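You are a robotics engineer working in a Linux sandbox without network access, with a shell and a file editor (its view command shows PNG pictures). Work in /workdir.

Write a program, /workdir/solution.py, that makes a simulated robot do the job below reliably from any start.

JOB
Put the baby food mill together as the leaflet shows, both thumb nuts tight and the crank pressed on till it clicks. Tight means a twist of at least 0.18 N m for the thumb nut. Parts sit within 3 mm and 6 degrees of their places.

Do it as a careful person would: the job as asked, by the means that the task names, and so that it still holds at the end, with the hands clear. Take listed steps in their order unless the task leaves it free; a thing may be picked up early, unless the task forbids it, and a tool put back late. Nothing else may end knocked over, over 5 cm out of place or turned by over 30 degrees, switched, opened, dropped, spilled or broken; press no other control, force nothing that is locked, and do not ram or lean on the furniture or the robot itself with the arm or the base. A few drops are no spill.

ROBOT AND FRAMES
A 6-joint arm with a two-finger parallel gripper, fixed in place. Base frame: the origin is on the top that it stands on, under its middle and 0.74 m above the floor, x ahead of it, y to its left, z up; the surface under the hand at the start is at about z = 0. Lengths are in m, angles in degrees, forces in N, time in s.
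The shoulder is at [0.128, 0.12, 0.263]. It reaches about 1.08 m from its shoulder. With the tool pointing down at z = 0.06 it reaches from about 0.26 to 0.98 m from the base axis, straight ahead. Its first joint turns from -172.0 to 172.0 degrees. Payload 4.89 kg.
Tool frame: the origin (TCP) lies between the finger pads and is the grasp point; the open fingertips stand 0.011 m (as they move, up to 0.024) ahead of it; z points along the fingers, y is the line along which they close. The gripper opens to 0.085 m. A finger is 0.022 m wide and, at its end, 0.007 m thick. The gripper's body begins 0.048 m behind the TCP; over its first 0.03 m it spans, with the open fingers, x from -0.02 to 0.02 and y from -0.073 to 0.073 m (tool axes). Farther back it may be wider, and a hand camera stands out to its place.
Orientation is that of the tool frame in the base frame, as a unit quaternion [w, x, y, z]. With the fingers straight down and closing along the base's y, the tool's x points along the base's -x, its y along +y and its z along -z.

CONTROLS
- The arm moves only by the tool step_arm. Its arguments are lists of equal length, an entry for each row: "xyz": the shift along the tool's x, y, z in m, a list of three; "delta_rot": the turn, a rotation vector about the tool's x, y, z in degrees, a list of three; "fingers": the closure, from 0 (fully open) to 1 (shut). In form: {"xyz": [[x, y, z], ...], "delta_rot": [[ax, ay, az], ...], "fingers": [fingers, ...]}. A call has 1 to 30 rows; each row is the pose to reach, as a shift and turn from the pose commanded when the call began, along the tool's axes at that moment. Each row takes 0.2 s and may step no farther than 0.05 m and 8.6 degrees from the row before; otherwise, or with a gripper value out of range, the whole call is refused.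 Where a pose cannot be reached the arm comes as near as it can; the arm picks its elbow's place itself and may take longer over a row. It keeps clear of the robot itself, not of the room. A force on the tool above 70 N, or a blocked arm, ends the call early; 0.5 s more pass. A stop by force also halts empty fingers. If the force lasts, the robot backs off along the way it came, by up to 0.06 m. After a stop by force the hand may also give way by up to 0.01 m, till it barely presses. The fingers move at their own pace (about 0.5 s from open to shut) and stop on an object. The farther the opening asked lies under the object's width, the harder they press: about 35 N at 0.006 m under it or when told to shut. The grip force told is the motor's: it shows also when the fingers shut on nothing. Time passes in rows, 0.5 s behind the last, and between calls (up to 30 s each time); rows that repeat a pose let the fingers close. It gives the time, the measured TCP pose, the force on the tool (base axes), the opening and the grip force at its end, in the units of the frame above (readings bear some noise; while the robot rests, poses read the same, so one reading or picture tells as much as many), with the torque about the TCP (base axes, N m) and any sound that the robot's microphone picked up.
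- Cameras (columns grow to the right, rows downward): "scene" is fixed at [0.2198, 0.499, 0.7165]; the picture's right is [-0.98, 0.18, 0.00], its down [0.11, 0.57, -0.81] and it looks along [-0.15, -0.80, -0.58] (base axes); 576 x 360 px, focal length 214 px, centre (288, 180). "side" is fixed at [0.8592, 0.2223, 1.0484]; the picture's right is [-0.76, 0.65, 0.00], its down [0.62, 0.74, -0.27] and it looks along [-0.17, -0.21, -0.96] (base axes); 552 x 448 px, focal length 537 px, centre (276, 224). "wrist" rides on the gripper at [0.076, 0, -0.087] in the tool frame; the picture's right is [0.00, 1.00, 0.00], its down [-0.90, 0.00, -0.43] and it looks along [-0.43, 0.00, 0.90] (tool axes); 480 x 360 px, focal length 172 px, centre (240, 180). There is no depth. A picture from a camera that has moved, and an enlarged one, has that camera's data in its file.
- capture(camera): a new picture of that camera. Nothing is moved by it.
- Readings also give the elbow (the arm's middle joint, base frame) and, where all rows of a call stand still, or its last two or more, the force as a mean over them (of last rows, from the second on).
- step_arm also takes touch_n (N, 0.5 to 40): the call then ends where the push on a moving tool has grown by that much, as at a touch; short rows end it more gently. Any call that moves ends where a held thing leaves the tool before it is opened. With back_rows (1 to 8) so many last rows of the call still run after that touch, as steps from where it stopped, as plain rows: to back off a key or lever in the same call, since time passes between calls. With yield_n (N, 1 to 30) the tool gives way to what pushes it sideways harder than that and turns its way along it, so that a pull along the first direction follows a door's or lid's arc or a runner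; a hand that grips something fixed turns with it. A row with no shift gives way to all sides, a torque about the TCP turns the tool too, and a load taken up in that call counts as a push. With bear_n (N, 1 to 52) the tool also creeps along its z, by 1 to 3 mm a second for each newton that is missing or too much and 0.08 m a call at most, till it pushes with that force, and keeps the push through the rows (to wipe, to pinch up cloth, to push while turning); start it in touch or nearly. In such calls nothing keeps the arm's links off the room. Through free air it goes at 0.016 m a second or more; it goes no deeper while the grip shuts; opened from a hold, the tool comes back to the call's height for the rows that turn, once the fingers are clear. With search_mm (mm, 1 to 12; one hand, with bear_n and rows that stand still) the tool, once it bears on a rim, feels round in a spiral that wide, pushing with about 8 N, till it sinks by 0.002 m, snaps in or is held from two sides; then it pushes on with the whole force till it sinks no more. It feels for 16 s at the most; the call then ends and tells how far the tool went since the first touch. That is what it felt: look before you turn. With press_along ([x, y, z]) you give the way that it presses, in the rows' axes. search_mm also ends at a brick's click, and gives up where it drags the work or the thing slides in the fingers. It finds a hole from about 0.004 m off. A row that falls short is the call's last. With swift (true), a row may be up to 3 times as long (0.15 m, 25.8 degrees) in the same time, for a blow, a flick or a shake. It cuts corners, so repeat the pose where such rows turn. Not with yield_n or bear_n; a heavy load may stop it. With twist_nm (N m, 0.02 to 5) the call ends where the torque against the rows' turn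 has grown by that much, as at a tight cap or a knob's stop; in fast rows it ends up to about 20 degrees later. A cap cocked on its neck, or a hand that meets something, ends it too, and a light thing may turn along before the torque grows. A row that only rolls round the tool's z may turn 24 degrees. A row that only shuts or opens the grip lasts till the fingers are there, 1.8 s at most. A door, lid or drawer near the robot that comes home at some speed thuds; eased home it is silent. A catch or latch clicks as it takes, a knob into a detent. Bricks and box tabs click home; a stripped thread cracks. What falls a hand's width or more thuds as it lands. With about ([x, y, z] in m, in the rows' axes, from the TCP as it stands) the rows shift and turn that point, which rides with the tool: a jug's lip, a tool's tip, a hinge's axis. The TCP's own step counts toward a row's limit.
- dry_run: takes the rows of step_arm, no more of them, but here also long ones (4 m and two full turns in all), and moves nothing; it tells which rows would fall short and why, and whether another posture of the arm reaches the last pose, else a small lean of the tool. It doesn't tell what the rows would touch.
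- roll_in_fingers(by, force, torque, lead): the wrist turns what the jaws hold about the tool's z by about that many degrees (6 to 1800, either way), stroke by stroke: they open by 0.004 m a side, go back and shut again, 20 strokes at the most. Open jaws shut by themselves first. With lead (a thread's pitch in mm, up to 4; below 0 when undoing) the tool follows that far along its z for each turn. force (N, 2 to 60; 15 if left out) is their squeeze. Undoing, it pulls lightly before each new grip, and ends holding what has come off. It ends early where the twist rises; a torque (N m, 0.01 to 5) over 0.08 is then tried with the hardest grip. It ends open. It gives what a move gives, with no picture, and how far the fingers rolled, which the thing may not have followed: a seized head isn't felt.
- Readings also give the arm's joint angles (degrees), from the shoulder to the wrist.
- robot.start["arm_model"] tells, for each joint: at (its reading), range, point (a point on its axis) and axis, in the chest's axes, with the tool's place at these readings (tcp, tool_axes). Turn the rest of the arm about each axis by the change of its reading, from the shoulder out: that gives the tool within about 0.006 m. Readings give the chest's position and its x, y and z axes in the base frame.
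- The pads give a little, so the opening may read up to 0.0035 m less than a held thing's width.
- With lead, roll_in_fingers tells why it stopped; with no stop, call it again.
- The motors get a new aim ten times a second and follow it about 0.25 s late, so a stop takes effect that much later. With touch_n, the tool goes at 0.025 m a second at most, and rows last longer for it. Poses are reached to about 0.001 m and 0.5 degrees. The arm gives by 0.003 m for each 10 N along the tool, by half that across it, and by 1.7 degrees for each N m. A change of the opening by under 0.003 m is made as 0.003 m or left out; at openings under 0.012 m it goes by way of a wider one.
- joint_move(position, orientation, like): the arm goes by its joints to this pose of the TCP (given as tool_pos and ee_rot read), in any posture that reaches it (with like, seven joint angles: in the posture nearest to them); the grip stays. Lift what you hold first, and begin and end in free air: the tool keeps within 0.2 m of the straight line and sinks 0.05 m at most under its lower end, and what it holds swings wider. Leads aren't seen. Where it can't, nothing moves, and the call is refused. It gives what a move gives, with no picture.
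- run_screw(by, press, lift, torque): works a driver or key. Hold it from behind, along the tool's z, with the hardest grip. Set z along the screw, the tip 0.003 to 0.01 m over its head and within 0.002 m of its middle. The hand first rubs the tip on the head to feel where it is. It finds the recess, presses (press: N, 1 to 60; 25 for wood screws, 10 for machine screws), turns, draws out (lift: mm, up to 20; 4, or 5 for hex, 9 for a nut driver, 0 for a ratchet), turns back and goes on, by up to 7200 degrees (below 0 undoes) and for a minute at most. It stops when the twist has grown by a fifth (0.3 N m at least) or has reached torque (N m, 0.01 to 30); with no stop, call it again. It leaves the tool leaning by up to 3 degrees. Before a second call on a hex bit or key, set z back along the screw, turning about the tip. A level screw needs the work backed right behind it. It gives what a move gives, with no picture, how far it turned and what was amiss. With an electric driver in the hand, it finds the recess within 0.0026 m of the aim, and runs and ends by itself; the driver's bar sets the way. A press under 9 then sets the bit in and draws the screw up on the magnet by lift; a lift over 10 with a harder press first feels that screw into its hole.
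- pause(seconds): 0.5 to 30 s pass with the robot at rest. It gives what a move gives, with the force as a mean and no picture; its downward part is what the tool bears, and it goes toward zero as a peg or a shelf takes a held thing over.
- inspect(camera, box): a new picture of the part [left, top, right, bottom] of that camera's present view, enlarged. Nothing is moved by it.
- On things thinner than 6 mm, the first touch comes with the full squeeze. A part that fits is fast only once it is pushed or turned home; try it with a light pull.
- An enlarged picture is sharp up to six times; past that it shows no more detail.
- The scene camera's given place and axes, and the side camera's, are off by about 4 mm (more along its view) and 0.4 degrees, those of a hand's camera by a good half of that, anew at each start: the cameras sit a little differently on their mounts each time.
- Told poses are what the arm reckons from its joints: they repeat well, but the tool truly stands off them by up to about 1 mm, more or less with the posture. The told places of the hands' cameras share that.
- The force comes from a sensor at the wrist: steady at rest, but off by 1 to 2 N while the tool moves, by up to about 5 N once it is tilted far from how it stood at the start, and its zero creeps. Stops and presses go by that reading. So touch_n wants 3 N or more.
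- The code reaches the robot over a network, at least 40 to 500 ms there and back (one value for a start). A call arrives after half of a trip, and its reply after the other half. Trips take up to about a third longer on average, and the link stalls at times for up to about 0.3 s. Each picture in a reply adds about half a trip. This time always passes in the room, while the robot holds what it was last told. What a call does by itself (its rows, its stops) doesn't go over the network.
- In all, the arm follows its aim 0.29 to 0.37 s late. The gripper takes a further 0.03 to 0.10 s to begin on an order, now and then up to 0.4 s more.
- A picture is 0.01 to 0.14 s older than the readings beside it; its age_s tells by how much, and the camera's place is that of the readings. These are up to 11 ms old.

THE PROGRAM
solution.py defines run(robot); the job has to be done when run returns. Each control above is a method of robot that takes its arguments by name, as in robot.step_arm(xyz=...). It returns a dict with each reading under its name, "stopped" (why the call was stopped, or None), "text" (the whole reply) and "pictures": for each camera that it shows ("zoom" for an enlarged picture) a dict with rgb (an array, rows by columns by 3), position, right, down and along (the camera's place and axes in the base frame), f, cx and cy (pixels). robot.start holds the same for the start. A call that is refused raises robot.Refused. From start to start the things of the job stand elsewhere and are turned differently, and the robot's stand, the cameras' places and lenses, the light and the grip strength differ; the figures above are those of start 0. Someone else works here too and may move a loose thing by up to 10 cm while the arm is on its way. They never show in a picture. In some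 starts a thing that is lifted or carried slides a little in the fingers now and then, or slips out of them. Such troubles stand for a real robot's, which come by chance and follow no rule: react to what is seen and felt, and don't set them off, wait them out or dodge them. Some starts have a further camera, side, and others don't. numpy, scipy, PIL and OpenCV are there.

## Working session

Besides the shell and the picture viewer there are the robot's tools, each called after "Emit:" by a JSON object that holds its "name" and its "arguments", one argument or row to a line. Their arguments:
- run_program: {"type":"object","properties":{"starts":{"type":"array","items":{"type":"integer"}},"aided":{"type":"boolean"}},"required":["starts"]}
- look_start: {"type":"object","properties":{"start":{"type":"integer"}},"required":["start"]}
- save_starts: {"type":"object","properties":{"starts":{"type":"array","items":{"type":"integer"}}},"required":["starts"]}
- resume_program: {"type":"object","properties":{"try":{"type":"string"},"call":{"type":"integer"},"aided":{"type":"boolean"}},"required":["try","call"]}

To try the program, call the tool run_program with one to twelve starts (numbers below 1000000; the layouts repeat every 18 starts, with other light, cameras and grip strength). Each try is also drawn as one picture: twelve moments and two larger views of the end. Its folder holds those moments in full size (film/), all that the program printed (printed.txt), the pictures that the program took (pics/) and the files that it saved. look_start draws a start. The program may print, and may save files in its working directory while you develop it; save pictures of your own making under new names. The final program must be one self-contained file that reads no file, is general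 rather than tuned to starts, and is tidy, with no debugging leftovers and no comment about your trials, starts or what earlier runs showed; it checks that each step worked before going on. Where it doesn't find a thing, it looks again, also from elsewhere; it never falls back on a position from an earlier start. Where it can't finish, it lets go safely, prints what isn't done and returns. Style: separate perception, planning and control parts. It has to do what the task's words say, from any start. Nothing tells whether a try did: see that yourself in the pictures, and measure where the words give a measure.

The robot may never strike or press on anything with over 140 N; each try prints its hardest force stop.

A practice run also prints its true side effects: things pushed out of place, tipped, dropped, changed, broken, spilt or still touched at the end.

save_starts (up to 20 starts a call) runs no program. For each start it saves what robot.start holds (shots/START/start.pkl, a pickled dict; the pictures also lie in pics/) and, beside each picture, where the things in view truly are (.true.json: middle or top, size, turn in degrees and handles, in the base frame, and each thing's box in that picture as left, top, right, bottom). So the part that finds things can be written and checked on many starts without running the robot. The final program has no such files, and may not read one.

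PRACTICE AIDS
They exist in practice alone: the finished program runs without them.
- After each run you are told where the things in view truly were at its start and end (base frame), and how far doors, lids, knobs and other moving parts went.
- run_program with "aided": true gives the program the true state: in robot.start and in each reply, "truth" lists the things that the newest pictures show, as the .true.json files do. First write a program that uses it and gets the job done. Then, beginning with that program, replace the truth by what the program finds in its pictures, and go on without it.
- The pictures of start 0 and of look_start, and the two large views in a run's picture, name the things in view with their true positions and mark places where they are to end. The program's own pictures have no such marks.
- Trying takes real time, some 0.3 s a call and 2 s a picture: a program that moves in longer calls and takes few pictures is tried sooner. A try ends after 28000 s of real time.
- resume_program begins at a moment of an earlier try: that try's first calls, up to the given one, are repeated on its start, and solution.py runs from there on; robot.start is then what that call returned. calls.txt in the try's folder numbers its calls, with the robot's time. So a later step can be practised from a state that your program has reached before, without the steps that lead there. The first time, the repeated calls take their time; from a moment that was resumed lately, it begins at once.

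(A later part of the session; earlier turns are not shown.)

```bash
cd /workdir && cat dev/src/50_plan.py
```

```text
# =====================================================================================
# Planning: postures, clearances, paths and grasps
# =====================================================================================

BACK_OFF = 0.06
LIFT = 0.035
MOST_SLANT = 63
BRIM = 0.07
ELBOW_ROOM = 0.01


@dataclass
class Posture:
    bearing: float
    stretch: float
    roll: float
    swerve: float
    limbs: list


@dataclass
class Move:
    """A part is taken with a grasp from its start pose to a goal, which may be its final one."""

    start: np.ndarray
    grasp: Grasp
    goal: np.ndarray
    final: bool


class Linkage:
    """The arm's links, for the posture (elbow up) in which it holds the tool at a pose."""

    FULL_STRETCH = 0.985

    def __init__(self, start):
        model = start["arm_model"]
        base, shoulder, _, elbow, wrist, knuckle, flange = np.array(model["point"])
        side, link_axis, tool_axis = np.array(model["axis"])[[1, 5, 6]]
        self.base = base + start["chest position"]
        self.offsets = [(point - base) @ side for point in (shoulder, elbow, knuckle)]
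        self.upper, self.fore = norm(np.cross([elbow - shoulder, wrist - elbow], side))
        self.link = abs((flange - knuckle) @ link_axis)
        self.hand = (model["tcp"] - knuckle) @ tool_axis

    def posture(self, tool):
        along = tool[:3, 2]
        hub = tool[:3, 3] - self.hand * along
        x, y, _ = hub - self.base
        bearing = np.arctan2(y, x) - np.arcsin(min(1.0, self.offsets[2] / np.hypot(x, y)))
        out = np.array([np.cos(bearing), np.sin(bearing), 0])
        side = np.cross(Z, out)
        link = unit(np.cross(along, side))
        wrist = hub - self.link * link - self.offsets[2] * side
        span = norm(wrist - self.base)
        bend = np.arccos(np.clip((self.upper ** 2 + span ** 2 - self.fore ** 2) / (2 * self.upper * span), -1, 1))
        rise = np.arctan2(wrist[2] - self.base[2], (wrist - self.base) @ out) + bend
        elbow = self.base + self.upper * (np.cos(rise) * out + np.sin(rise) * Z)
        limbs = [(self.base, self.base + 0.165 * side, 0.062),
                 (self.base + self.offsets[0] * side, elbow + self.offsets[0] * side, 0.056),
                 (elbow, elbow + self.offsets[0] * side, 0.075),
                 (elbow + self.offsets[1] * side, wrist + self.offsets[1] * side, 0.047),
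                 (wrist - 0.01 * side, wrist + self.offsets[2] * side, 0.048),
                 (hub - (self.link + 0.02) * link, hub, 0.048),
                 (hub - 0.02 * along, hub + 0.11 * along, 0.048)]
        roll = np.degrees(np.arctan2(np.cross(tool[:3, 0], link) @ along, -link @ tool[:3, 0]))
        swerve = np.degrees(np.arcsin(abs(along @ side)))
        return Posture(np.degrees(bearing), span / (self.upper + self.fore), roll, swerve, limbs)

    def tool_at(self, bearing, reach, rise, attitude):
        """The tool's pose with the first joint at a bearing and the wrist that far out and up from the shoulder."""
        hub = shift(*self.base) @ turn(Z, bearing) @ shift(reach, self.offsets[2], rise)
        return hub @ attitude @ shift(z=self.hand)

    def within_reach(self, tool):
        """The pose, drawn in toward the base as far as the arm needs."""
        inward = shift(*unit((self.base - tool[:3, 3]) * [1, 1, 0]) * 0.004)
        for _ in range(150):
            if self.posture(tool).stretch <= self.FULL_STRETCH:
                break
            tool = inward @ tool
        return tool

    def vantage(self, point, distance, yaw=0.0, tilt=5.0):
        """A pose of the tool from which the camera has a point in the clear part of its picture."""
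        tool = turn(Z, heading(point) + yaw) @ turn(Y, tilt) @ DOWN
        sight = apply(tool @ MOUNT, distance * unit(np.array([0, -0.2, 1])))
        return self.within_reach(placed(tool, point - sight))


class Planner:
    """Plans among the things as they stand now. Slack is the room to spare beyond each body's own margin.

    The places are known to be on the table. Farther than a brim beyond them, unseen space counts as furniture.
    """

    def __init__(self, linkage, things, places, unseen):
        self.linkage, self.places = linkage, places
        self.points = np.concatenate([thing.cloud for thing in things] + [[[0, 0, -1.0]]])
        self.tree = cKDTree(self.points)
        known = [*places, *self.points[self.points[:, 2] < 0.01], *(linkage.base + 0.12 * np.array([X, Y, -X, -Y]))]
        bounds = ConvexHull(np.array(known)[:, :2]).equations
        self.furniture = cKDTree(unseen[(unseen[:, :2] @ bounds[:, :2].T + bounds[:, 2]).max(1) > BRIM])
        self.costs = {}

    @cached_property
    def footprints(self):
        return cKDTree(self.points * [1, 1, 0])

    def too_low(self, a, b, radius):
        """Whether a link would come too near the table or the furniture round it."""
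        lowest = min(a[2], b[2]) - radius
        if lowest > FURNITURE + GRAIN:
            return False
        gaps = self.furniture.query(np.linspace(a, b, 9), distance_upper_bound=radius + GRAIN)[0]
        return lowest < 0.015 or np.isfinite(gaps).any()

    def slack(self, tool, gap, load=None):
        """The least slack of hand, arm and load to the things; -1 if any of them would be too near the table."""
        spans = np.array(finger_spans(gap) + BODY_SPANS) * MM
        margins = np.array([0.002] * 6 + [0.006] * 3)
        centres, halves = spans.mean(2), np.ptp(spans, axis=2) / 2
        if (apply(tool, centres)[:, 2] - halves @ np.abs(tool[2, :3]) < margins - 0.0012).any():
            return -1.0
        local = apply(inverse(tool), self.points)
        local = local[norm(local - [0.01, 0, -0.06]) < 0.17]
        gaps = norm(np.maximum(np.abs(local[:, None] - centres) - halves, 0)) - margins
        least = gaps.min(initial=0.04)
        for a, b, radius in self.linkage.posture(tool).limbs:
            if self.too_low(a, b, radius):
                return -1.0
            points = self.points[self.points[:, 2] > min(a[2], b[2]) - radius - 0.06] - a
            share = np.clip(points @ (b - a) / norm(b - a) ** 2, 0, 1)
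            least = min(least, norm(points - share[:, None] * (b - a)).min(initial=1) - radius - 0.012)
        if load is not None:
            carried = apply(tool @ load.pose, load.kind.cloud[::2])
            least = min(least, self.tree.query(carried, distance_upper_bound=0.05)[0].min() - 0.003,
                        carried[:, 2].min())
        return float(least)

    def arch(self, start, goal, height):
        """Three runs of poses: up from the start to a height, across with the wrist unwinding, and down to the goal."""
        def line(a, b):
            return [between(a, b, share) for share in np.linspace(0, 1, int(strides(a, b, 0.02, 6)) + 2)]

        tops = [self.linkage.within_reach(at_height(pose, max(height, pose[2, 3]))) for pose in (start, goal)]
        rolls = [self.linkage.posture(pose).roll for pose in tops]
        unrolled = [pose @ turn(Z, -roll) for pose, roll in zip(tops, rolls)]
        bearings = np.unwrap([heading(pose[:3, 3]) for pose in tops], period=360)
        ahead = [turn(Z, -bearing) @ pose for pose, bearing in zip(unrolled, bearings)]
        count = int(max(strides(*unrolled, 0.02, 6), abs(rolls[1] - rolls[0]) / 6)) + 2
        across = [turn(Z, np.interp(share, (0, 1), bearings)) @ between(*ahead, share)
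                  @ turn(Z, np.interp(share, (0, 1), rolls)) for share in np.linspace(0, 1, count)]
        runs = line(start, tops[0]), across, line(tops[1], goal)
        return [[self.linkage.within_reach(pose) for pose in run] for run in runs]

    def path(self, start, goal, gap, load=None, lowest=0.0):
        """The lowest clear way between two poses of the tool that crosses over at a given height or above."""
        floor = min(0.0, self.slack(start, gap, load), self.slack(goal, gap, load)) - 0.002
        best, best_slack = None, floor
        for height in np.arange(np.clip(min(start[2, 3], goal[2, 3]), lowest, 0.5), 0.53, 0.03):
            up, across, down = self.arch(start, goal, height)
            if any(self.slack(pose, gap, load) < floor for pose in up + down):
                continue
            least = min(self.slack(pose, gap, load) for pose in across)
            if least > best_slack + 0.002:
                best, best_slack = up + across + down, least
            if least > 0.022:
                break
        if best is None:
            raise Mishap("no clear way for the arm")
        return best

    def cost(self, tool, width, rise):
        """How awkward it is to come to a grasp along the fingers and to lift from it; infinite if it can't be done."""
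        if tool[2, 2] > -np.cos(np.radians(MOST_SLANT)):
            return np.inf
        key = np.round(tool[:3] * [50, 50, 50, 500]).astype(int).tobytes()
        if key not in self.costs:
            self.costs[key] = self.reckon_cost(tool, width, rise)
        return self.costs[key]

    def reckon_cost(self, tool, width, rise):
        poses = [tool, tool @ shift(z=-BACK_OFF / 2), tool @ shift(z=-BACK_OFF), shift(z=rise) @ tool]
        postures = [self.linkage.posture(pose) for pose in poses]
        stretch, roll = max(posture.stretch for posture in postures), abs(postures[0].roll)
        if stretch > Linkage.FULL_STRETCH or roll > 165 or postures[0].swerve > 62:
            return np.inf
        least = 1.0
        for pose in poses:
            least = min(least, self.slack(pose, width + SPARE_GAP))
            if least < 0:
                return np.inf
        return 3 * ramp(-least, -0.012, 0) + 3 * ramp(stretch, 0.94, 0.985) + (roll / 110) ** 2

    def free_spots(self, thing, count=6):
        """Clear spots between the places for setting a part down, best first."""
        spots = np.array([a + share * (b - a) for a, b in itertools.combinations(self.places, 2)
                          for share in np.linspace(0, 1, 9)])
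        room = self.footprints.query(spots)[0]
        merit = np.minimum(room - thing.kind.size / 2, 0.10) - 0.4 * np.abs(norm(spots) - 0.76)
        roomy = room > np.ptp(thing.kind.cloud[:, :2], axis=0).min() / 2 + ELBOW_ROOM
        chosen = []
        for spot in spots[roomy][np.argsort(-merit[roomy])]:
            if len(chosen) < count and all(norm(spot - other) > 0.06 for other in chosen):
                chosen.append(spot)
        return chosen

    def rests(self, thing):
        """For one free spot after another, the poses in which a part can be set down; at last, also as it lies now."""
        choices = thing.kind.rests, thing.kind.rests + [thing.kind.grounded(thing.pose)]
        for ways, spot in itertools.product(choices, self.free_spots(thing)):
            poses = [shift(*spot) @ turn(Z, yaw) @ way for way in ways for yaw in range(0, 360, 30)]
            poses = [pose for pose in poses
                     if self.footprints.query(apply(pose, thing.kind.cloud) * [1, 1, 0])[0].min() > ELBOW_ROOM]
            if poses:
                yield poses

    def transfer(self, thing, seats, rise):
        """The next move of a part toward one of the seats: to the seat, or to a rest from which to take it anew."""
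        grasps, guises = thing.kind.grasps, thing.kind.guises(thing.pose)
        own = np.array([grasp.cost for grasp in grasps])

        def costs_at(poses):
            return np.array([[self.cost(pose @ grasp.tool, grasp.width, LIFT) for grasp in grasps] for pose in poses])

        picking = costs_at(guises)[:, None] + own
        seating = np.array([[self.cost(seat @ grasp.tool, grasp.width, rise) if grasp.true else np.inf
                             for grasp in grasps] for seat in seats])
        for rests in itertools.chain([[]], self.rests(thing) if np.isfinite(picking).any() else []):
            resting, onward = costs_at(rests).reshape(-1, len(grasps)), seating
            for _ in range(3):
                leaving = (resting + own + onward.min(0)).min(1)
                onward = np.concatenate([seating, resting + leaving[:, None] + 6])
            total = picking + onward
            if np.isfinite(total).any():
                guise, goal, grasp = np.unravel_index(total.argmin(), total.shape)
                return Move(guises[guise], grasps[grasp], (seats + rests)[goal], goal < len(seats))
        return None

    def parking(self, held, tool, width):
        """The handiest pose in which to set down a part that is in the fingers, upright if that can be."""
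        for rests in self.rests(Thing(held.kind, tool @ held.pose)):
            costs = [self.cost(rest @ inverse(held.pose), width, LIFT) + tilt_of(rest) / 10 for rest in rests]
            if np.isfinite(costs).any():
                return rests[np.argmin(costs)]
        raise Mishap(f"there is no place to set the {held.kind.name} down")

    def upright_tool(self, pose, height, width, yaws):
        """The handiest pose of the tool straight over a part, with the fingertips at a height (m) above its foot."""
        level = shift(*pose[:3, 3]) @ turn(Z, heading(pose[:3, 0]))
        tools = [level @ shift(z=height + fingertip(width)) @ turn(Z, yaw) @ DOWN for yaw in yaws]
        costs = [self.cost(tool, width, LIFT) for tool in tools]
        if not np.isfinite(costs).any():
            raise Mishap("the hand has no room over the mill")
        return tools[np.argmin(costs)]
```

```bash
cd /workdir && cat dev/src/70_job.py
```

```text
# =====================================================================================
# The job: keeping track of the things, handling them, and the leaflet's steps
# =====================================================================================

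LOOSE_PARTS = (HOPPER, DISC, BAR, CRANK, PADDLE, SLEEVE, NUT, NUT)
ATTEMPTS = 12
SEARCHES = 2
TIGHT = 0.25
PITCH = 1.0
ASIDES = ((0, 0), (-0.7, -0.4), (0.8, 0), (0, 0.9), (0, -1), (-1.5, 0.4), (1.5, -0.9), (1.3, 1.2), (-1.5, -1.3))
PRESSES = (12, 20, 28, 36, 44, 52)


class Scout:
    """Takes the hand about among the things, and looks for those whose places are not known."""

    def __init__(self, arm, eyes, linkage):
        self.arm, self.eyes, self.linkage = arm, eyes, linkage
        self.searches = collections.Counter()

    def planner(self, but=None):
        things = [thing for thing in self.eyes.things if thing is not but]
        return Planner(self.linkage, things, self.eyes.places, self.eyes.unseen)

    def travel(self, goal):
        """Go to a pose, high enough to pass over any thing whose place is not known."""
        gap = max(self.arm.gap, FULL_GAP * (1 - self.arm.closure))
        lowest = max([thing.kind.mesh.vertices[:, 2].max() + 0.11 for thing in self.eyes.lost], default=0.0)
        self.arm.follow(self.planner().path(self.arm.aim, goal, gap, self.eyes.held, lowest))

    def visit(self, stations):
        """Go to each of the stations at which there is room, with the fingers out of the picture if they are empty."""
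        for station in stations:
            if self.planner().slack(station, FULL_GAP, self.eyes.held) > 0:
                if not self.eyes.held:
                    self.arm.set_gap(FULL_GAP)
                self.travel(station)
                yield station

    def search(self, stations, wanted):
        """Look from one station after another until the wanted things are found at rest; gives the views."""
        views = []
        for _ in self.visit(itertools.takewhile(lambda _: set(wanted) & set(self.eyes.lost), stations)):
            views.append(self.eyes.look())
            self.eyes.take_stock(views[-1])
        return views

    def round(self, point, distance):
        """Stations on three sides of a point."""
        return [self.linkage.vantage(point, distance, yaw, tilt=-8) for yaw in (110, 0, -110)]

    def overlooks(self):
        """Stations high over the table. The wrist looks about first; then the base swings the shoulder backward."""
        bearing = self.linkage.posture(self.arm.aim).bearing
        return [self.linkage.tool_at(bearing + swing, 0.56, 0.57, turn(X, lean) @ turn(Y, 18) @ DOWN)
                for swing in (0, 20, 40, -15, -30, -45) for lean in (0, -30, 30)]

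    def sweep(self, bearing):
        """Stations low enough to make out the small parts."""
        return [turn(Z, bearing + offset) @ shift(reach, 0, 0.38) @ DOWN
                for reach, offsets in ((0.76, (-20, -40, 5, 30)), (0.88, (-10, -30, 15))) for offset in offsets]

    def survey(self, mill):
        """Calibrate the camera, then find the tall things from high up and the small ones from lower down."""
        leaflet, parts = Thing(LEAFLET, np.eye(4)), [Thing(kind, np.eye(4)) for kind in LOOSE_PARTS]
        self.eyes.things, self.eyes.lost = [], [leaflet, mill]
        self.arm.follow([at_height(self.arm.aim, 0.5)])
        stations = self.overlooks()
        if not any(self.eyes.calibrate() for _ in self.visit(stations[:9])):
            raise Mishap("the camera does not make out the fingers")
        self.search(stations, [leaflet, mill])
        if self.eyes.lost:
            raise Mishap(f"the {self.eyes.lost[0].kind.name} is not to be seen")
        self.eyes.lost += parts
        self.search(self.sweep(heading(mill.middle)), parts)
        if mill in self.eyes.things:
            self.eyes.calibrate(mill, [self.eyes.look(mill.cloud) for _ in self.visit(self.round(mill.middle, 0.33))])
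        for thing in self.eyes.lost:
            thing.pose = shift(*np.mean(self.eyes.places, axis=0))

    def examine(self, thing, hunch):
        """Look closely, from three sides, for a lost part round the pose that it may have."""
        place = apply(hunch, thing.kind.middle)
        views = [self.eyes.look([place], thing.kind.size / 2 + 0.035) for _ in self.visit(self.round(place, 0.3))]
        if views:
            self.eyes.trace(thing, views, hunch)

    def find(self, thing):
        """Look for a lost thing round where it was last, then all over the table."""
        place, views = thing.middle * [1, 1, 0], []
        wider = [self.linkage.vantage(apply(turn(Z, offset), place), 0.48) for offset in (-22, 22)]
        wider += [self.linkage.vantage(place * 0.7, 0.55, yaw) for yaw in (60, -60)]
        everywhere = self.sweep(heading(np.mean(self.eyes.places, axis=0)) + 12)
        for stations, radius in ((self.round(place, 0.42), 0.25), (wider, 0.4), (everywhere, 0.58)):
            views += self.search(self.overlooks() if thing.kind is LEAFLET else stations, [thing])
            if not thing.kind.grasps:
                continue
            if thing in self.eyes.things:
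                self.eyes.lose(thing)
                self.examine(thing, thing.pose)
                if thing in self.eyes.lost:
                    self.eyes.regain(thing)
            elif views:
                for hunch in Rummage(thing.kind, views, self.eyes.things, place).guesses(radius, 3, apart=0.05):
                    if thing in self.eyes.lost and norm(self.eyes.places - hunch[:3, 3] * [1, 1, 0]).min() < 0.28:
                        self.examine(thing, hunch)
            if thing in self.eyes.things:
                break

    def check_table(self):
        """Look over the whole table for things that have moved, and find those that are lost, large ones first."""
        if not self.eyes.lost:
            middle = np.mean([thing.middle for thing in self.eyes.things], axis=0)
            for _ in self.visit([self.linkage.vantage(middle, 0.55, tilt=12)]):
                self.eyes.take_stock(self.eyes.look())
        sought = set()
        while set(self.eyes.lost) - sought:
            things = [thing for thing in largest_first(self.eyes.lost) if thing not in sought]
            sought.update(things)
            for thing in things:
                if self.searches[thing] < SEARCHES and not (self.eyes.held and thing.kind.grasps):
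                    self.find(thing)
                    self.searches[thing] += thing in self.eyes.lost


class Handler:
    """Takes parts up and sets them down."""

    def __init__(self, arm, eyes, scout):
        self.arm, self.eyes, self.scout = arm, eyes, scout
        self.width = 0.0

    def pick(self, thing, grasp):
        self.width = grasp.width
        self.arm.set_gap(grasp.width + SPARE_GAP)
        self.scout.travel(thing.pose @ grasp.tool @ shift(z=-BACK_OFF))
        self.eyes.expect(thing, 0.005)
        self.arm.follow([thing.pose @ grasp.tool @ shift(z=-0.035)])
        if self.arm.feel(thing.pose @ grasp.tool, 5) > 0.003:
            raise Mishap(f"the fingers met something on their way to the {thing.kind.name}")
        self.eyes.expect(thing, 0.002)
        if not self.arm.grip(grasp.width):
            self.arm.open(grasp.width + SPARE_GAP)
            raise Mishap(f"the fingers missed the {thing.kind.name}")
        self.eyes.take(thing)
        self.arm.follow([shift(z=LIFT) @ self.arm.aim], 0.015)

    def release(self):
        self.arm.open(self.width + SPARE_GAP)
        self.eyes.let_go()
        self.back_off()

    def back_off(self):
        self.arm.follow([self.scout.linkage.within_reach(self.arm.aim @ shift(z=-BACK_OFF))], 0.02)

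    def put_down(self, rest):
        thing = self.eyes.held
        self.scout.travel(shift(z=LIFT) @ rest @ inverse(thing.pose))
        self.eyes.fit_held([self.eyes.look_at_held()])
        self.arm.follow([shift(z=rise) @ rest @ inverse(thing.pose) for rise in (LIFT, 0.012)])
        self.arm.feel(shift(z=-0.003) @ rest @ inverse(thing.pose), 4, (0.003, 0.007))
        self.release()
        thing.pose = rest
        self.eyes.expect(thing, 0.006)

    def fetch(self, part, goals, rise):
        """Take a part in a grasp that suits one of the goals, by way of the table if need be; gives that goal."""
        for _ in range(7):
            move = self.scout.planner(part).transfer(part, goals, rise)
            if move is None:
                self.make_room(part)
                continue
            part.pose = move.start
            self.pick(part, move.grasp)
            if move.final:
                return move.goal
            self.put_down(move.goal)
        raise Mishap(f"the {part.kind.name} would not be turned")

    def make_room(self, part):
        """Move a part's nearest loose neighbour toward a free spot; failing that, the part has to be seen anew."""
        for thing in self.eyes.neighbours(part):
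            planner = self.scout.planner(thing)
            for rests in itertools.islice(planner.rests(thing), 2):
                move = planner.transfer(thing, rests, LIFT)
                if move:
                    thing.pose = move.start
                    self.pick(thing, move.grasp)
                    return self.put_down(move.goal)
        self.eyes.lose(part)
        raise Mishap(f"there is no way to take the {part.kind.name}")

    def clear_hand(self):
        """Leave the hand empty and in free air; a part that it still holds is set down on the table."""
        if self.eyes.held and self.arm.hold is not None:
            self.scout.check_table()
            self.put_down(self.scout.planner().parking(self.eyes.held, self.arm.tool, self.width))
        elif self.eyes.held:
            self.eyes.lose(self.eyes.let_go())
        if self.arm.tool[2, 3] < 0.2:
            self.back_off()

    def withdraw(self):
        """Take the hand up, clear of everything; what it still holds is first lowered onto what lies beneath."""
        if self.arm.hold is not None:
            self.arm.feel(shift(z=-self.arm.aim[2, 3]) @ self.arm.aim, 4)
            self.release()
        self.arm.follow([self.scout.linkage.within_reach(at_height(self.arm.aim, 0.42))])


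class Job:
    def __init__(self, robot):
        self.arm = Arm(robot)
        self.eyes = Eyes(robot, self.arm)
        self.scout = Scout(self.arm, self.eyes, Linkage(robot.start))
        self.handler = Handler(self.arm, self.eyes, self.scout)
        self.mill = Thing(POT, np.eye(4))
        self.seated = {POT: np.eye(4)}

    def seats(self, step):
        """The poses in the mill's frame, one for each yaw, that will do for a step's part."""
        x, y, z = np.array(step.seat) * MM
        dx, dy, _ = self.seated[step.guide][:3, 3]
        return [shift(x + dx, y + dy, z) @ turn(Z, yaw) for yaw in step.yaws]

    def misfit(self, step, seat, pose):
        return step.misfit(self.mill.pose @ seat, pose)

    def over(self, seat, rise):
        """The tool's pose that holds the part a rise above a seat."""
        return shift(z=rise) @ self.mill.pose @ seat @ inverse(self.eyes.held.pose)

    def sight(self, step, seat):
        """Make out the held part and the mill in the same pictures."""
        views = [self.eyes.look(self.mill.cloud), self.eyes.look_at_held()]
        if len(step.holes) > 1:
            holes = apply(self.arm.tool @ self.eyes.held.pose, np.array(step.holes) * MM)
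            views += [self.eyes.look([hole, hole - 0.03 * Z], 0.02) for hole in holes]
        if not self.eyes.fit_held(views):
            raise Mishap(f"the {step.kind.name} can't be made out in the fingers")
        self.eyes.fit_mill(views, self.mill, seat[:3, 3])
        if self.scout.planner().slack(self.over(seat, 0), self.handler.width + SPARE_GAP) < -0.003:
            raise Mishap(f"the {step.kind.name} sits awry in the fingers")

    def lower(self, step, seat):
        """Lower the part past one edge after another and down to its seat; tells whether it got there."""
        top = self.arm.aim
        start = self.over(seat, 0)[2, 3]
        for rise in [edge - 0.008 for edge in step.edges if edge > 0.012] + [-0.003]:
            edges = [edge - rise - 0.001 for edge in (*step.edges, 0.002)]
            self.arm.feel(at_height(top, start + rise), 12, edges)
            if not self.eyes.fit_held([self.eyes.look_at_held()]):
                return False
            due = shift(z=max(rise, 0)) @ self.mill.pose @ seat
            if step.misfit(due, self.arm.tool @ self.eyes.held.pose, lag=0.002 * (rise > 0)) > 1:
                return False
        return True

    def insert(self, step, seat):
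        """Bring the held part down to its seat; where it catches, lift it and come down a little to one side."""
        hover = step.edges[0] + 0.007
        self.scout.travel(self.over(seat, step.clear))
        self.sight(step, seat)
        self.arm.follow([self.over(seat, step.clear), self.over(seat, hover)], 0.02)
        for x, y in ASIDES:
            self.sight(step, seat)
            holes = apply(self.eyes.held.pose, np.array(step.holes) * MM)
            aside = apply(turn(Z, heading(self.arm.tool[:3, 0])), [x * MM, y * MM, 0])
            self.arm.settle(shift(*aside) @ self.over(seat, hover - 0.003), holes)
            if self.lower(step, seat):
                return
            print(f"the {step.kind.name} caught on its way down")
            self.arm.follow([at_height(self.arm.aim, self.over(seat, hover + 0.002)[2, 3])], 0.008)
        raise Mishap(f"the {step.kind.name} won't go down")

    def inspect(self, step, part, seat):
        """Make sure, with the hand off it, that the part is at its seat."""
        part.pose = self.mill.pose @ seat
        views = [self.eyes.look(self.mill.cloud), self.eyes.look(part.cloud)]
        self.eyes.fit_mill(views, self.mill, seat[:3, 3])
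        self.eyes.fit_seated(views, part, self.mill.pose @ seat)
        if self.misfit(step, seat, part.pose) > 1:
            raise Mishap(f"the {step.kind.name} is not at its seat")

    def tighten(self, step, nut, seat):
        """Screw a thumb nut down from straight above until it is tight."""
        self.arm.set_gap(0.028 + SPARE_GAP)
        tool = self.scout.planner(nut).upright_tool(nut.pose, 0.0065, 0.028, ANY_YAW)
        self.scout.travel(shift(z=0.016) @ tool)
        self.inspect(step, nut, seat)
        tool = placed(tool, nut.pose[:3, 3] + (0.0065 + fingertip(0.028)) * Z)
        self.arm.settle(shift(z=0.012) @ tool, [[0, 0, 0.02]])
        if self.arm.feel(tool, 5) > 0.003:
            raise Mishap("the fingers met something on their way to the thumb nut")
        tight = self.arm.screw(PITCH, TIGHT)
        self.handler.back_off()
        self.inspect(step, nut, shift(z=-step.travel) @ seat)
        if not tight:
            raise Mishap("the thumb nut did not come tight")

    def press_on(self, step, crank, seat):
        """Press on the crank's hub with the shut fingertips until it clicks."""
        self.arm.set_gap(0.0)
        tool = self.scout.planner(crank).upright_tool(crank.pose, 0.020, 0.0, (0, 180))
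        self.scout.travel(shift(z=0.012) @ tool)
        self.arm.settle(shift(z=0.005) @ tool, [[0, 0, 0.02]])
        self.arm.feel(shift(z=-0.003) @ tool, 4, (0.003,))
        self.arm.press(PRESSES)
        self.arm.set_gap(0.04)
        self.handler.back_off()
        self.inspect(step, crank, shift(z=-step.travel) @ seat)
        if not self.arm.clicked():
            raise Mishap("the crank did not click")

    def join(self, step, part, seat):
        """From now on the part is seen, and kept clear of, as a piece of the mill."""
        seen = inverse(self.mill.pose) @ part.pose
        pose = shift(z=-step.travel) @ between(seat, placed(seat, [*seen[:2, 3], seat[2, 3]]), step.play)
        if len(step.holes) == 1:
            pose = placed(turn(Z, heading(seen[:3, 0])), pose[:3, 3])
        self.eyes.things.remove(part)
        self.seated[step.kind] = pose
        self.mill.kind = Kind("mill", self.mill.kind.mesh.joined(step.kind.mesh, pose), 180)

    def look_at_seat(self, step):
        """A part that was lost over its seat may have fallen onto it."""
        seat = self.mill.pose @ self.seats(step)[0]
        for part in list(self.eyes.lost):
            over_seat = norm((part.middle - seat[:3, 3])[:2]) < 0.06
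            if part.kind is step.kind and over_seat and not self.scout.searches[part]:
                self.scout.examine(part, seat)

    def attempt(self, step):
        self.look_at_seat(step)
        self.scout.check_table()
        parts = [thing for thing in self.eyes.things if thing.kind is step.kind]
        if not parts or self.mill in self.eyes.lost:
            raise Mishap(f"the {(self.mill if parts else step).kind.name} is not to be seen")
        part = min(parts, key=lambda part: norm(part.middle - self.mill.middle))
        seat = min(self.seats(step), key=lambda seat: self.misfit(step, seat, part.pose))
        if self.misfit(step, seat, part.pose) > 1:
            goal = self.handler.fetch(part, [self.mill.pose @ seat for seat in self.seats(step)], step.clear)
            seat = inverse(self.mill.pose) @ goal
            self.arm.heard = ""
            self.insert(step, seat)
            self.handler.release()
            self.inspect(step, part, seat)
        if step.kind is NUT:
            self.tighten(step, part, seat)
        if step.kind is CRANK:
            self.press_on(step, part, seat)
        self.join(step, part, seat)

    def do(self, step):
        """Try a step until it is done, each time with an empty hand; tells whether it is."""
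        self.scout.searches.clear()
        return persist(step.name, ATTEMPTS, self.handler.clear_hand, lambda: self.attempt(step))


def persist(name, attempts, *actions):
    """Do the actions in turn, and begin again whatever goes wrong; tells whether they went through."""
    for _ in range(attempts):
        try:
            for action in actions:
                action()
            return True
        except Exception as trouble:
            print(f"{name}: {trouble}")
    return False


def run(robot):
    job, left = Job(robot), STEPS
    if persist("looking round", 3, lambda: job.scout.survey(job.mill)):
        left = list(itertools.dropwhile(job.do, STEPS))
    persist("emptying the hand", 3, job.handler.clear_hand)
    persist("clearing away", 3, job.handler.withdraw)
    print("Not done: " + ", ".join(step.name for step in left) if left else "The mill is put together.")
```

```bash
cd /workdir && cat dev/src/60_arm.py dev/src/40_eyes.py
```

```text
# =====================================================================================
# Control: moving the arm and the fingers
# =====================================================================================

MOST_ROWS = 30


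class Arm:
    """Sends rows of poses. Rows count from the commanded pose (the aim), so that is tracked beside the measured one."""

    def __init__(self, robot):
        self.robot = robot
        self.closure = 0.0
        self.hold = None
        self.heard = ""
        self.read(robot.start)

    def read(self, reply, aim=None):
        w, x, y, z = reply["ee_rot"]
        self.tool = shift(*reply["tool_pos"])
        self.tool[:3, :3] = Rotation.from_quat([x, y, z, w]).as_matrix()
        self.gap = float(np.clip(reply["finger_gap"], 0, FULL_GAP))
        self.force = np.array(reply["contact_force"])
        self.stopped = reply["stopped"] or ("out of reach" if "out of reach" in reply["text"] else "")
        self.heard += str(reply.get("heard", ""))
        self.aim = self.tool if aim is None or self.stopped else between(aim, self.tool, 0.35)
        if self.hold is not None and ("left the tool" in self.stopped or self.gap < 0.4 * self.hold):
            self.hold = None
            raise Dropped("the part slipped out of the fingers")

    def send(self, poses, **options):
        """Go through poses a row each; tells whether all of them were gone through."""
        for first in range(0, len(poses), MOST_ROWS):
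            batch = poses[first:first + MOST_ROWS]
            rows = [inverse(self.aim) @ pose for pose in batch]
            self.read(self.robot.step_arm(xyz=[row[:3, 3].tolist() for row in rows],
                                          delta_rot=[rotation_vector(row).tolist() for row in rows],
                                          fingers=[self.closure] * len(rows), **options), batch[-1])
            if self.stopped:
                return False
        return True

    def follow(self, path, stride=0.04):
        """Go along a path through free air, easing in and out."""
        path = [self.aim, *path]
        marks = np.cumsum([0] + [strides(a, b, stride, 7) + 1e-6 for a, b in zip(path, path[1:])])
        count = int(marks[-1]) + 4 if marks[-1] > 1 else 2
        paces = np.minimum(np.minimum(np.arange(1, count + 1), np.arange(count, 0, -1) - 0.5) / 3, 1)
        places = np.interp(np.cumsum(paces) / paces.sum() * marks[-1], marks, np.arange(len(path)))
        rows = [between(path[int(place)], path[min(int(place) + 1, len(path) - 1)], place % 1) for place in places]
        if not self.send(rows + rows[-1:]):
            raise Mishap(f"a move ended early ({self.stopped})")

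    def settle(self, goal, points):
        """Go to a pose so that some points of the tool frame stand truly over their places.

        The joints stick on short moves, so each approach comes from a little way off in every direction.
        """
        for attempt in range(6):
            sense = (-1) ** attempt
            aside = goal[:3, 3] + [0.002 * sense, 0.002 * sense, 0.003]
            self.follow([placed(turn([1, 1, 1], 0.8 * sense) @ goal, aside)])
            self.send([goal] * 2)
            if norm((apply(self.tool, points) - apply(goal, points))[:, :2]).max() < 0.00036 + 0.00005 * attempt:
                break

    def feel(self, goal, touch, edges=(0.0,)):
        """Go straight to a pose until a touch, slowest near the edges (distances before it); tells what is left."""
        start = self.aim
        length = left = max(norm(goal[:3, 3] - start[:3, 3]), 1e-4)
        rows = []
        while left > 0:
            left -= np.clip(0.5 * np.abs(left - np.array(edges)).min() - 0.001, 0.001, 0.005)
            rows.append(between(start, goal, min(1.0, 1 - left / length)))
        self.send(rows, touch_n=touch)
        return float((goal[:3, 3] - self.tool[:3, 3]) @ (goal[:3, 3] - start[:3, 3]) / length)

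    def set_gap(self, gap):
        """Set the opening that the next rows carry."""
        self.closure = float(np.clip(1 - gap / FULL_GAP, 0, 1))

    def open(self, gap):
        self.hold = None
        self.set_gap(gap)
        self.send([self.aim])

    def grip(self, width):
        """Shut the fingers; tells whether they hold something of about that width."""
        self.open(0.0)
        if max(0.0015, width - 0.004) < self.gap < width + 0.004:
            self.hold = self.gap
        return self.hold is not None

    def screw(self, pitch, torque):
        """Turn what stands between the fingers down a thread; tells whether the twist rose to the torque."""
        for _ in range(5):
            self.read(self.robot.roll_in_fingers(by=720, torque=torque, lead=pitch))
            if self.stopped:
                break
        return "torque asked for" in self.stopped

    def clicked(self):
        return "snap" in self.heard or "click" in self.heard

    def press(self, forces):
        """Bear down along the fingers with one force after another until a click, then come off."""
        start = self.aim
        for force in forces:
            if not self.clicked():
                self.send([self.aim] * 10, bear_n=force)
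        self.follow([start @ shift(z=-0.03)], 0.015)
        self.aim = self.tool

# =====================================================================================
# Perception: what is known of the things, kept up to date with the wrist camera
# =====================================================================================


class Eyes:
    """Takes the pictures. Knows the things on the table, the mill among them, and the part in the fingers.

    The table lies between the places at which parts have been found. Furniture may stand in the unseen space.
    """

    def __init__(self, robot, arm):
        self.robot, self.arm = robot, arm
        self.correction = np.eye(4)
        self.wood = np.array([0.22, 0.35])
        self.things, self.lost, self.places = [], [], []
        self.unseen = low_space()
        self.held = None

    def look(self, points=None, margin=0.01):
        """A view of all that the camera sees, or an enlarged one round some points."""
        box = None if points is None else self.box_round(points, margin)
        if box is None:
            view = View(self.robot.capture(camera="wrist")["pictures"]["wrist"], self.correction)
            wood = wood_chroma(view)
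            self.wood = self.wood if wood is None else wood
        else:
            view = View(self.robot.inspect(camera="wrist", box=box)["pictures"]["zoom"], self.correction)
        view.colours = colour_shares(view, self.wood)
        view.hand = hand_mesh(self.arm.gap)
        return view

    def look_at_held(self):
        return self.look(apply(self.arm.tool, self.held.cloud))

    def box_round(self, points, margin):
        """The part of the whole picture that holds the points, or None if that is nearly all of it."""
        whole = View(self.robot.start["pictures"]["wrist"], np.eye(4))
        seen = apply(inverse(self.arm.tool @ MOUNT @ self.correction), points)
        pixels = np.clip(whole.pixels(seen), 0, whole.size)
        share = ((np.ptp(pixels, axis=0) + 2 * margin * whole.f / np.median(norm(seen))) / whole.size).max()
        if share > 0.9:
            return None
        size = whole.size * max(share, 1 / 6)
        corner = np.clip((pixels.min(0) + pixels.max(0) - size) / 2, 0, whole.size - size)
        return [int(value) for value in np.round([*corner, *(corner + size)])]

    def screen(self, views, subject=None):
        """Set all that is known, but for the subject, as the views' screens."""
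        for view in views:
            view.screens = [(view.hand, view.tool)]
            view.screens += [(thing.kind.mesh, thing.pose) for thing in self.things if thing is not subject]
            if self.held not in (None, subject):
                view.screens.append((self.held.kind.mesh, view.tool @ self.held.pose))
        return views

    def calibrate(self, landmark=None, views=()):
        """Find how the camera sits on its mount from the open finger pads, and from views of a standing thing.

        Tells whether they were made out well.
        """
        def landmark_from(view):
            return lambda values: inverse(view.tool @ MOUNT @ nudge(values)) @ landmark.pose @ nudge(values[6:])

        pads = self.look(apply(self.arm.tool, OPEN_PADS.vertices), 0.006)
        tracks = [(OPEN_PADS, pads, lambda values: inverse(MOUNT @ nudge(values)))]
        tracks += [(landmark.kind.mesh, view, landmark_from(view)) for view in self.screen(views, landmark)]
        fit = align(tracks, [0.002, 0.002, 0.003, 0.2, 0.2, 0.2, 0.003, 0.003, 0.0005, 0.05, 0.05, 1],
                    [0.006, 0.003, 0.0015, 0.0008, 0.0005])
        if fit.support > 0.6:
            self.correction = nudge(fit.values)
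        return fit.support > 0.6

    def identify(self, kind, pose, doubt, subject=None):
        """Try a guess at a resting thing's pose on an enlarged view; gives its merit (0 if false) and the true pose."""
        view, = self.screen([self.look(apply(pose, kind.cloud), doubt + 0.008)], subject)
        pose, fit = fit_turning(view, kind, pose, doubt)
        score, shown = likeness(view, kind, pose)
        least_support, least_shown = (0.78, 0.6) if kind is LEAFLET else (0.45 if score > 0.55 else 0.58, 0.4)
        true = fit.support > least_support and (subject is not None or (shown > least_shown and score > 0.35))
        return true * (fit.support + max(score, 0) / 2), pose

    def confirm(self, thing, doubt):
        """Refine the pose of a thing on the table, or count it as lost; tells whether it is where it was."""
        merit, pose = self.identify(thing.kind, thing.pose, doubt, thing)
        if merit:
            thing.pose = pose
        else:
            self.lose(thing)
        return merit > 0

    def expect(self, thing, doubt):
        """Refine the pose of a thing that plans rest on, which must be much the same."""
        before = thing.pose
        if not (self.confirm(thing, doubt) and thing.kind.alike(before, thing.pose)):
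            raise Mishap(f"the {thing.kind.name} is not where it was")

    def lose(self, thing):
        self.things.remove(thing)
        self.lost.append(thing)

    def regain(self, thing):
        self.lost.remove(thing)
        self.things.append(thing)
        if thing.kind is not LEAFLET:
            self.places.append(thing.middle * [1, 1, 0])

    def neighbours(self, part):
        """The other loose parts that lie within the fingers' span of a part, nearest first."""
        tree = cKDTree(part.cloud)
        gaps = {thing: tree.query(thing.cloud)[0].min() for thing in self.things if thing.kind.grasps}
        return sorted((thing for thing in gaps if thing is not part and gaps[thing] < 0.07), key=gaps.get)

    def take(self, thing):
        """Note that the fingers have shut on a thing."""
        self.things.remove(thing)
        thing.pose, self.held = inverse(self.arm.tool) @ thing.pose, thing

    def let_go(self):
        """Note that the held part has left the fingers, and return it."""
        thing, self.held = self.held, None
        thing.pose = self.arm.tool @ thing.pose
        self.things.append(thing)
        return thing

    def take_stock(self, view):
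        """Give up the things that a wide view shows to be gone, and search it for the lost ones, large ones first."""
        self.unseen = not_seen_through(view, self.unseen)
        strays = any(thing.kind.grasps for thing in self.lost)
        for thing in list(self.things):
            if view.shows(thing.cloud) and (thing.kind.grasps or not strays):
                if absence(self.screen([view], thing)[0], thing) > 0.3:
                    self.confirm(thing, 0.008)
        below = view.pose[:3, 3] * [1, 1, 0]
        for thing in largest_first(self.lost):
            best, pose = 0.0, None
            if not thing.kind.grasps and view.shows(thing.cloud):
                best, pose = self.identify(thing.kind, thing.pose, 0.012, thing)
            for guess in proposals(self.screen([view])[0], thing.kind, below, 1.2 * view.pose[2, 3]):
                if best < 1.2:
                    found = self.identify(thing.kind, guess, max(0.006, thing.kind.size / 25))
                    best, pose = max((best, pose), found, key=lambda pair: pair[0])
            if best:
                turned = abs(wrap(heading(pose[:3, 0]) - heading(thing.pose[:3, 0]))) > 90
                thing.pose = pose @ turn(Z, 180 * (turned and thing.kind.period == 180 and tilt_of(pose) < 5))
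                self.regain(thing)

    def trace(self, thing, views, hunch):
        """Make out a lost part, however it lies, in close views round the pose that it may have."""
        pose = pin_down(thing.kind, self.screen(views), self.things, hunch)
        if pose is not None:
            thing.pose = pose
            self.regain(thing)
            for neighbour in self.neighbours(thing):
                self.confirm(neighbour, 0.005)

    def fit_mill(self, views, mill, pivot):
        """Refine the mill's pose, most truly at a point of it; it counts as lost if it is not made out."""
        level = shift(*mill.pose[:3, 3]) @ turn(Z, heading(mill.pose[:3, 0]))
        guesses = [shift(*0.007 * way) @ level for way in (X, -X, Y, -Y)]
        pose, fit = refine(mill.kind.mesh, level, self.screen(views, mill), level @ shift(*pivot),
                           [0.003, 0.003, 0.001, 0.2, 0.2, 1.0], [0.005, 0.003, 0.0015, 0.001], guesses)
        if fit.support < 0.5:
            self.lose(mill)
            raise Mishap(f"the {mill.kind.name} is not where it was")
        mill.pose = pose

    def fit_held(self, views):
        """Refine the held part's pose in the tool frame; tells whether it was made out."""
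        tool, mesh = views[0].tool, self.held.kind.mesh
        for view in self.screen(views, self.held):
            view.screens = view.screens[:1]
        pads = tool @ shift(z=fingertip(self.arm.gap) - 0.008)
        pose = tool @ self.held.pose
        slides = [shift(z=0.004), shift(z=0.009), shift(x=0.004), shift(x=-0.004)]
        slides += [turn(axis, angle) for axis in (Y, Z) for angle in (-10, -4, 4, 10)]
        guesses = [pads @ slide @ inverse(pads) @ pose for slide in slides]
        pose, fit = refine(mesh, pose, views, pads, [0.0015, 0.0008, 0.0015, 1.5, 4, 4],
                           [0.004, 0.002, 0.001, 0.0007], guesses)
        if fit.support > 0.5:
            self.held.pose = inverse(tool) @ pose
        return fit.support > 0.5

    def fit_seated(self, views, part, seat):
        """Refine the pose of a part that should be at a seat; it counts as lost if it is not made out there."""
        guesses = [shift(z=rise) @ seat for rise in (-0.005, 0.005)]
        part.pose, fit = refine(part.kind.mesh, seat, self.screen(views, part), seat,
                                [0.001, 0.001, 0.002, 1, 1, 4], [0.004, 0.002, 0.001, 0.0007], guesses)
        if fit.support < 0.5:
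            self.lose(part)
            raise Mishap(f"the {part.kind.name} can't be made out at its seat")
```

```bash
cd /workdir/dev && cat s.sh footer.py | head -120; ls ../runs | tail -15; W=170 N=70 sh s.sh 031_start239
```

```text
# s.sh run : events only
for d in /workdir/runs/$1*; do echo "== $d"; grep "PRINT\|END\|Error\|BUG\|  File\|lower.*False\|LOGFAIL\|\] lose\|final False\|NO WAY\|leant\|INJECTED at\|\] trace\|stopped.*force on the tool\|blocked\|out of reach" $d/log.txt | sed 's/ (.*\..s cpu)//; s/ {.*} / /; s/ gap .* M \[[^]]*\]//; s/array(//g' | grep -v "\] feel left" | sed 's/ pick (.*final/ final/' | cut -c1-${W:-200} | head -${N:-45}; done


# ---------------- development aids (not part of the final program) ----------------
import pickle as _pk, time as _tm, traceback as _tb, os as _os
_REPLAY = []; _RESUME = None
_LOG = []; _N = [0]; _T = [0.0]; _CALLS = [0]
def _log(*a):
    with open('log.txt', 'a') as f: f.write('[%d %.0fs] ' % (_CALLS[0], _T[0]) + ' '.join(str(x) for x in a) + '\n')
def _p(T): return '(%.1f %.1f %.1f | yaw %.1f tilt %.1f)' % (*(T[:3, 3] * 1e3), heading(T[:3, 0]), tilt_of(T))
def _v(v): return '[' + ' '.join('%.2f' % x for x in np.array(v) * [1e3, 1e3, 1e3, 1, 1, 1]) + ']'
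def _name(mesh):
    for k in (LEAFLET, POT, HOPPER, DISC, PADDLE, SLEEVE, BAR, NUT, CRANK):
        if k.mesh is mesh: return k.name.split()[-1]
    return 'mill'
_refine = refine
def refine(mesh, pose, views, *a, **k):
    new, fit = _refine(mesh, pose, views, *a, **k)
    _N[0] += 1
    _log('  fit#%d' % _N[0], _name(mesh), _p(new), 'd', _v(fit.values), 'sup %.2f n %d' % (fit.support, fit.points))
    ims = []
    for v in views:
        im = v.bgr.copy()
        for q in Outline(mesh, inverse(v.pose) @ new, v, 700, 5).pixels: cv2.circle(im, tuple(np.round(q).astype(int)), 1, (255, 0, 0), -1)
        ims.append(im)
    _os.makedirs('fits', exist_ok=True); cv2.imwrite('fits/%03d_%s.jpg' % (_N[0], _name(mesh)), np.hstack(ims))
    return new, fit
_vinit = View.__init__
def _vi(self, picture, correction):
    _vinit(self, picture, correction); self.raw = (picture, correction); self.bgr = np.ascontiguousarray(np.asarray(picture['rgb'])[:, :, ::-1])
View.__init__ = _vi
def _wrap(cls, name, fmt):
    if not hasattr(cls, name): return
    old = getattr(cls, name)
    def new(self, *a, **k):
        t0 = _tm.process_time()
        try: r = old(self, *a, **k)
        except Mishap as e: _log('MISHAP in', name, e); raise
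        try: msg = fmt(self, r, *a, **k)
        except Exception as e: msg = 'LOGFAIL %r' % e
        if msg: _log(name, msg, '(%.1fs cpu)' % (_tm.process_time() - t0))
        return r
    setattr(cls, name, new)
_like = likeness
_LAST = [None]
def likeness(view, kind, pose):
    _LAST[0] = _like(view, kind, pose); return _LAST[0]
_wrap(Eyes, 'identify', lambda s, r, kind, *a, **k: '%s like %.2f shown %.2f %s' % (kind.name, *_LAST[0], 'ok' if r[0] else 'REJECTED'))
_wrap(Eyes, 'calibrate', lambda s, r, *a: '%s %s' % (r, _v([*s.correction[:3, 3], *rotation_vector(s.correction)])))
_wrap(Eyes, 'lose', lambda s, r, t: t.kind.name)
_wrap(Job, 'inspect', lambda s, r, step, part, seat: '%s %s misfit %.2f' % (step.kind.name, _p(inverse(s.mill.pose) @ part.pose), s.misfit(step, seat, part.pose)))
_wrap(Job, 'lower', lambda s, r, step, seat: '%s %s %s' % (step.kind.name, r, _p(inverse(s.mill.pose) @ s.arm.tool @ s.eyes.held.pose)))
_wrap(Arm, 'settle', lambda s, r, goal, pts: 'err %s' % np.round((apply(s.tool, pts) - apply(goal, pts))[:, :2].ravel() * 1e3, 2))
_wrap(Eyes, 'fit_held', lambda s, r, *a, **k: '%s %s' % (r, _p(s.held.pose)))
_wrap(Planner, 'transfer', lambda s, r, thing, *a: '%s NO WAY' % thing.kind.name if r is None else '%s t%.0f>t%.0f pick %s roll %.0f str %.3f -> %s roll %.0f final %s' % (thing.kind.name, tilt_of(r.start), tilt_of(r.goal), _p(r.start @ r.grasp.tool), s.linkage.posture(r.start @ r.grasp.tool).roll, s.linkage.posture(r.start @ r.grasp.tool).stretch, _p(r.goal @ r.grasp.tool), s.linkage.posture(r.goal @ r.grasp.tool).roll, r.final))
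_wrap(Planner, 'path', lambda s, r, start, goal, gap, load=None, *a: 'top %.2f n %d slack %.3f' % (max(p[2, 3] for p in r), len(r), min(s.slack(p, gap, load) for p in r[::2])))
_wrap(Arm, 'feel', lambda s, r, *a, **k: 'left %.1f F %s %s' % (r * 1e3, s.force, (s.stopped or '')[:60]))
_wrap(Arm, 'grip', lambda s, r, g: '%.1f -> %.1f F %s' % (g * 1e3, s.gap * 1e3, s.force))
_KINDS = (LEAFLET, POT, HOPPER, DISC, PADDLE, SLEEVE, BAR, NUT, CRANK)
_JOINED = []; _TRUTH = {}; _INJECT = [None]; _DROPS = {}; _STATE = None; _START = [None]; _JOB = [None]; _STEP = [0]
def _plain(things): return [(t.kind.name, t.pose) for t in things]
def _mill(joined):
    mesh = POT.mesh
    for i, pose in joined: mesh = mesh.joined(STEPS[i].kind.mesh, pose)
    return Kind('mill', mesh, 180) if joined else POT
def _things(plain, joined): return [Thing(_mill(joined) if n in ('mill', 'pot') else [k for k in _KINDS if k.name == n][0], p) for n, p in plain]
def _true(kind): return [(np.round(np.array(t['centre']) * 1e3), t.get('yaw'), t.get('tilt')) for t in _TRUTH.get(kind.name.split()[-1], [])]
_look = Eyes.look
def _lk(self, *a, **k):
    v = _look(self, *a, **k); v.raw += (self.wood, self.arm.gap); return v
Eyes.look = _lk
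_rinit = Rummage.__init__
def _ri(self, kind, views, things, centre):
    _rinit(self, kind, views, things, centre); self.tag = 'rum_%d.pkl' % _CALLS[0]
    _pk.dump((kind.name, [v.raw for v in views], _plain(things), list(_JOINED), centre, _true(kind)), open(self.tag, 'wb'))
Rummage.__init__ = _ri
_wrap(Rummage, 'guesses', lambda s, r, *a, **k: '%s %s ' % (s.kind.name, s.tag) + ' '.join('%s t%.0f %.2f' % (np.round(apply(p, s.kind.middle) * 1e3), tilt_of(p), s.score(p)) for p in r[:3]))
_wrap(Eyes, 'trace', lambda s, r, t, *a: '%s %s mid %s %s TRUE %s' % (t.kind.name, 'FOUND' if t in s.things else 'NOT FOUND', np.round(t.middle * 1e3), _p(t.pose), _true(t.kind)))
_join = Job.join
def _jn(self, step, part, seat): _join(self, step, part, seat); _JOINED.append((STEPS.index(step), self.seated[step.kind]))
Job.join = _jn
_do = Job.do
def _d(self, step):
    _STEP[0] = k = STEPS.index(step); e = self.eyes
    if _STATE and k < _STATE[1]: return True
    _pk.dump((_CALLS[0], _START[0], e.correction, e.wood, _plain(e.things), _plain(e.lost), list(_JOINED), e.places, self.arm.aim, self.arm.closure), open('state_%d.pkl' % k, 'wb'))
    _log('STEP', k, step.name)
    return _do(self, step)
Job.do = _d
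_survey = Scout.survey
def _sv(self, mill):
    if not _STATE: return _survey(self, mill)
    e = self.eyes
    _CALLS[0], _, e.correction, e.wood, things, lost, joined, e.places, aim, self.arm.closure = _pk.load(open('/workdir/runs/%s/state_%d.pkl' % _STATE, 'rb'))
    _JOINED[:] = joined; e.things, e.lost = _things(things, joined), _things(lost, joined)
    for i, t in enumerate(e.things):
        if t.kind.name in ('mill', 'pot'): mill.kind, mill.pose = t.kind, t.pose; e.things[i] = mill
    for i, pose in joined: _JOB[0].seated[STEPS[i].kind] = pose
    self.arm.read(self.arm.robot._r.start); self.arm.aim = aim
Scout.survey = _sv
_jinit = Job.__init__
def _ji(self, robot): _jinit(self, robot); _JOB[0] = self
Job.__init__ = _ji
_insert = Job.insert
def _ins(self, step, seat):
    if _DROPS.get(_STEP[0]):
        f = _DROPS[_STEP[0]].pop(0)
        if f <= 1: _INJECT[0] = f
        else: _LATER[0] = f - 1
    return _insert(self, step, seat)
Job.insert = _ins
_LATER = [None]; _sight = Job.sight; _G = np.random.default_rng(5)
def _si(self, *a):
    _sight(self, *a)
    if _LATER[0] is not None: _INJECT[0], _LATER[0] = _LATER[0], None
Job.sight = _si
class _Spy:
    def __init__(s, r): s._r = r
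    def __getattr__(s, n):
030_start169
030_start183
030_start200
031_start102
031_start217
031_start234
031_start239
031_start258
031_start261
031_start280
031_start301
031_start320
031_start339
031_start341
031_start368
== /workdir/runs/031_start239
[39 60s] PRINT hopper on the studs: the part slipped out of the fingers
[39 60s] lose hopper
[48 77s] lose bridge bar
[57 105s] trace hopper FOUND mid [ 897. -147.   55.]
[64 125s] lose bridge bar
[76 139s] trace bridge bar FOUND mid [ 836. -179.    4.]
[76 139s] transfer hopper NO WAY
[84 169s] PRINT hopper on the studs: the part slipped out of the fingers
[84 169s] lose crank
[88 175s] lose crank
[96 189s] trace crank FOUND mid [825. -43.  20.]
[96 189s] transfer hopper NO WAY
[104 219s] PRINT hopper on the studs: the part slipped out of the fingers
[104 219s] lose crank
[111 225s] lose crank
[118 240s] trace crank FOUND mid [848. -20.  20.]
[118 240s] transfer hopper NO WAY
[118 240s] transfer bridge bar t0>t0 pick
[132 281s] transfer hopper NO WAY
[146 310s] transfer hopper NO WAY
[160 339s] transfer hopper NO WAY
[174 361s] transfer hopper NO WAY
[188 383s] transfer hopper NO WAY
[202 405s] transfer hopper NO WAY
[216 428s] PRINT hopper on the studs: the hopper would not be turned
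[219 434s] transfer hopper NO WAY
[233 458s] transfer hopper NO WAY
[247 481s] transfer hopper NO WAY
[261 503s] transfer hopper NO WAY
[275 525s] transfer hopper NO WAY
[289 547s] transfer hopper NO WAY
[303 569s] transfer hopper NO WAY
[317 592s] PRINT hopper on the studs: the hopper would not be turned
[320 598s] transfer hopper NO WAY
[334 622s] transfer hopper NO WAY
[348 645s] transfer hopper NO WAY
[362 667s] transfer hopper NO WAY
[376 689s] transfer hopper NO WAY
[390 712s] transfer hopper NO WAY
[404 734s] transfer hopper NO WAY
[418 756s] PRINT hopper on the studs: the hopper would not be turned
[421 762s] transfer hopper NO WAY
[435 786s] transfer hopper NO WAY
[449 808s] transfer hopper NO WAY
[463 830s] transfer hopper NO WAY
[477 852s] transfer hopper NO WAY
[491 874s] transfer hopper NO WAY
[505 897s] transfer hopper NO WAY
[512 907s] PRINT hopper on the studs: the part slipped out of the fingers
[512 907s] lose bridge bar
[516 913s] lose bridge bar
[525 927s] trace bridge bar FOUND mid [721. -97.   4.]
[525 927s] transfer hopper NO WAY
[532 953s] PRINT hopper on the studs: the part slipped out of the fingers
[532 953s] lose bridge bar
[536 960s] lose bridge bar
[544 973s] trace bridge bar FOUND mid [719. -93.   4.]
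[544 973s] transfer hopper NO WAY
[558 1011s] transfer hopper NO WAY
[572 1033s] transfer hopper NO WAY
[586 1055s] transfer hopper NO WAY
[600 1077s] transfer hopper NO WAY
[614 1099s] transfer hopper NO WAY
[628 1122s] transfer hopper NO WAY
[642 1144s] PRINT hopper on the studs: the hopper would not be turned
[645 1150s] transfer hopper NO WAY
[659 1175s] transfer hopper NO WAY
[673 1198s] transfer hopper NO WAY
[687 1220s] transfer hopper NO WAY
[701 1242s] transfer hopper NO WAY
```

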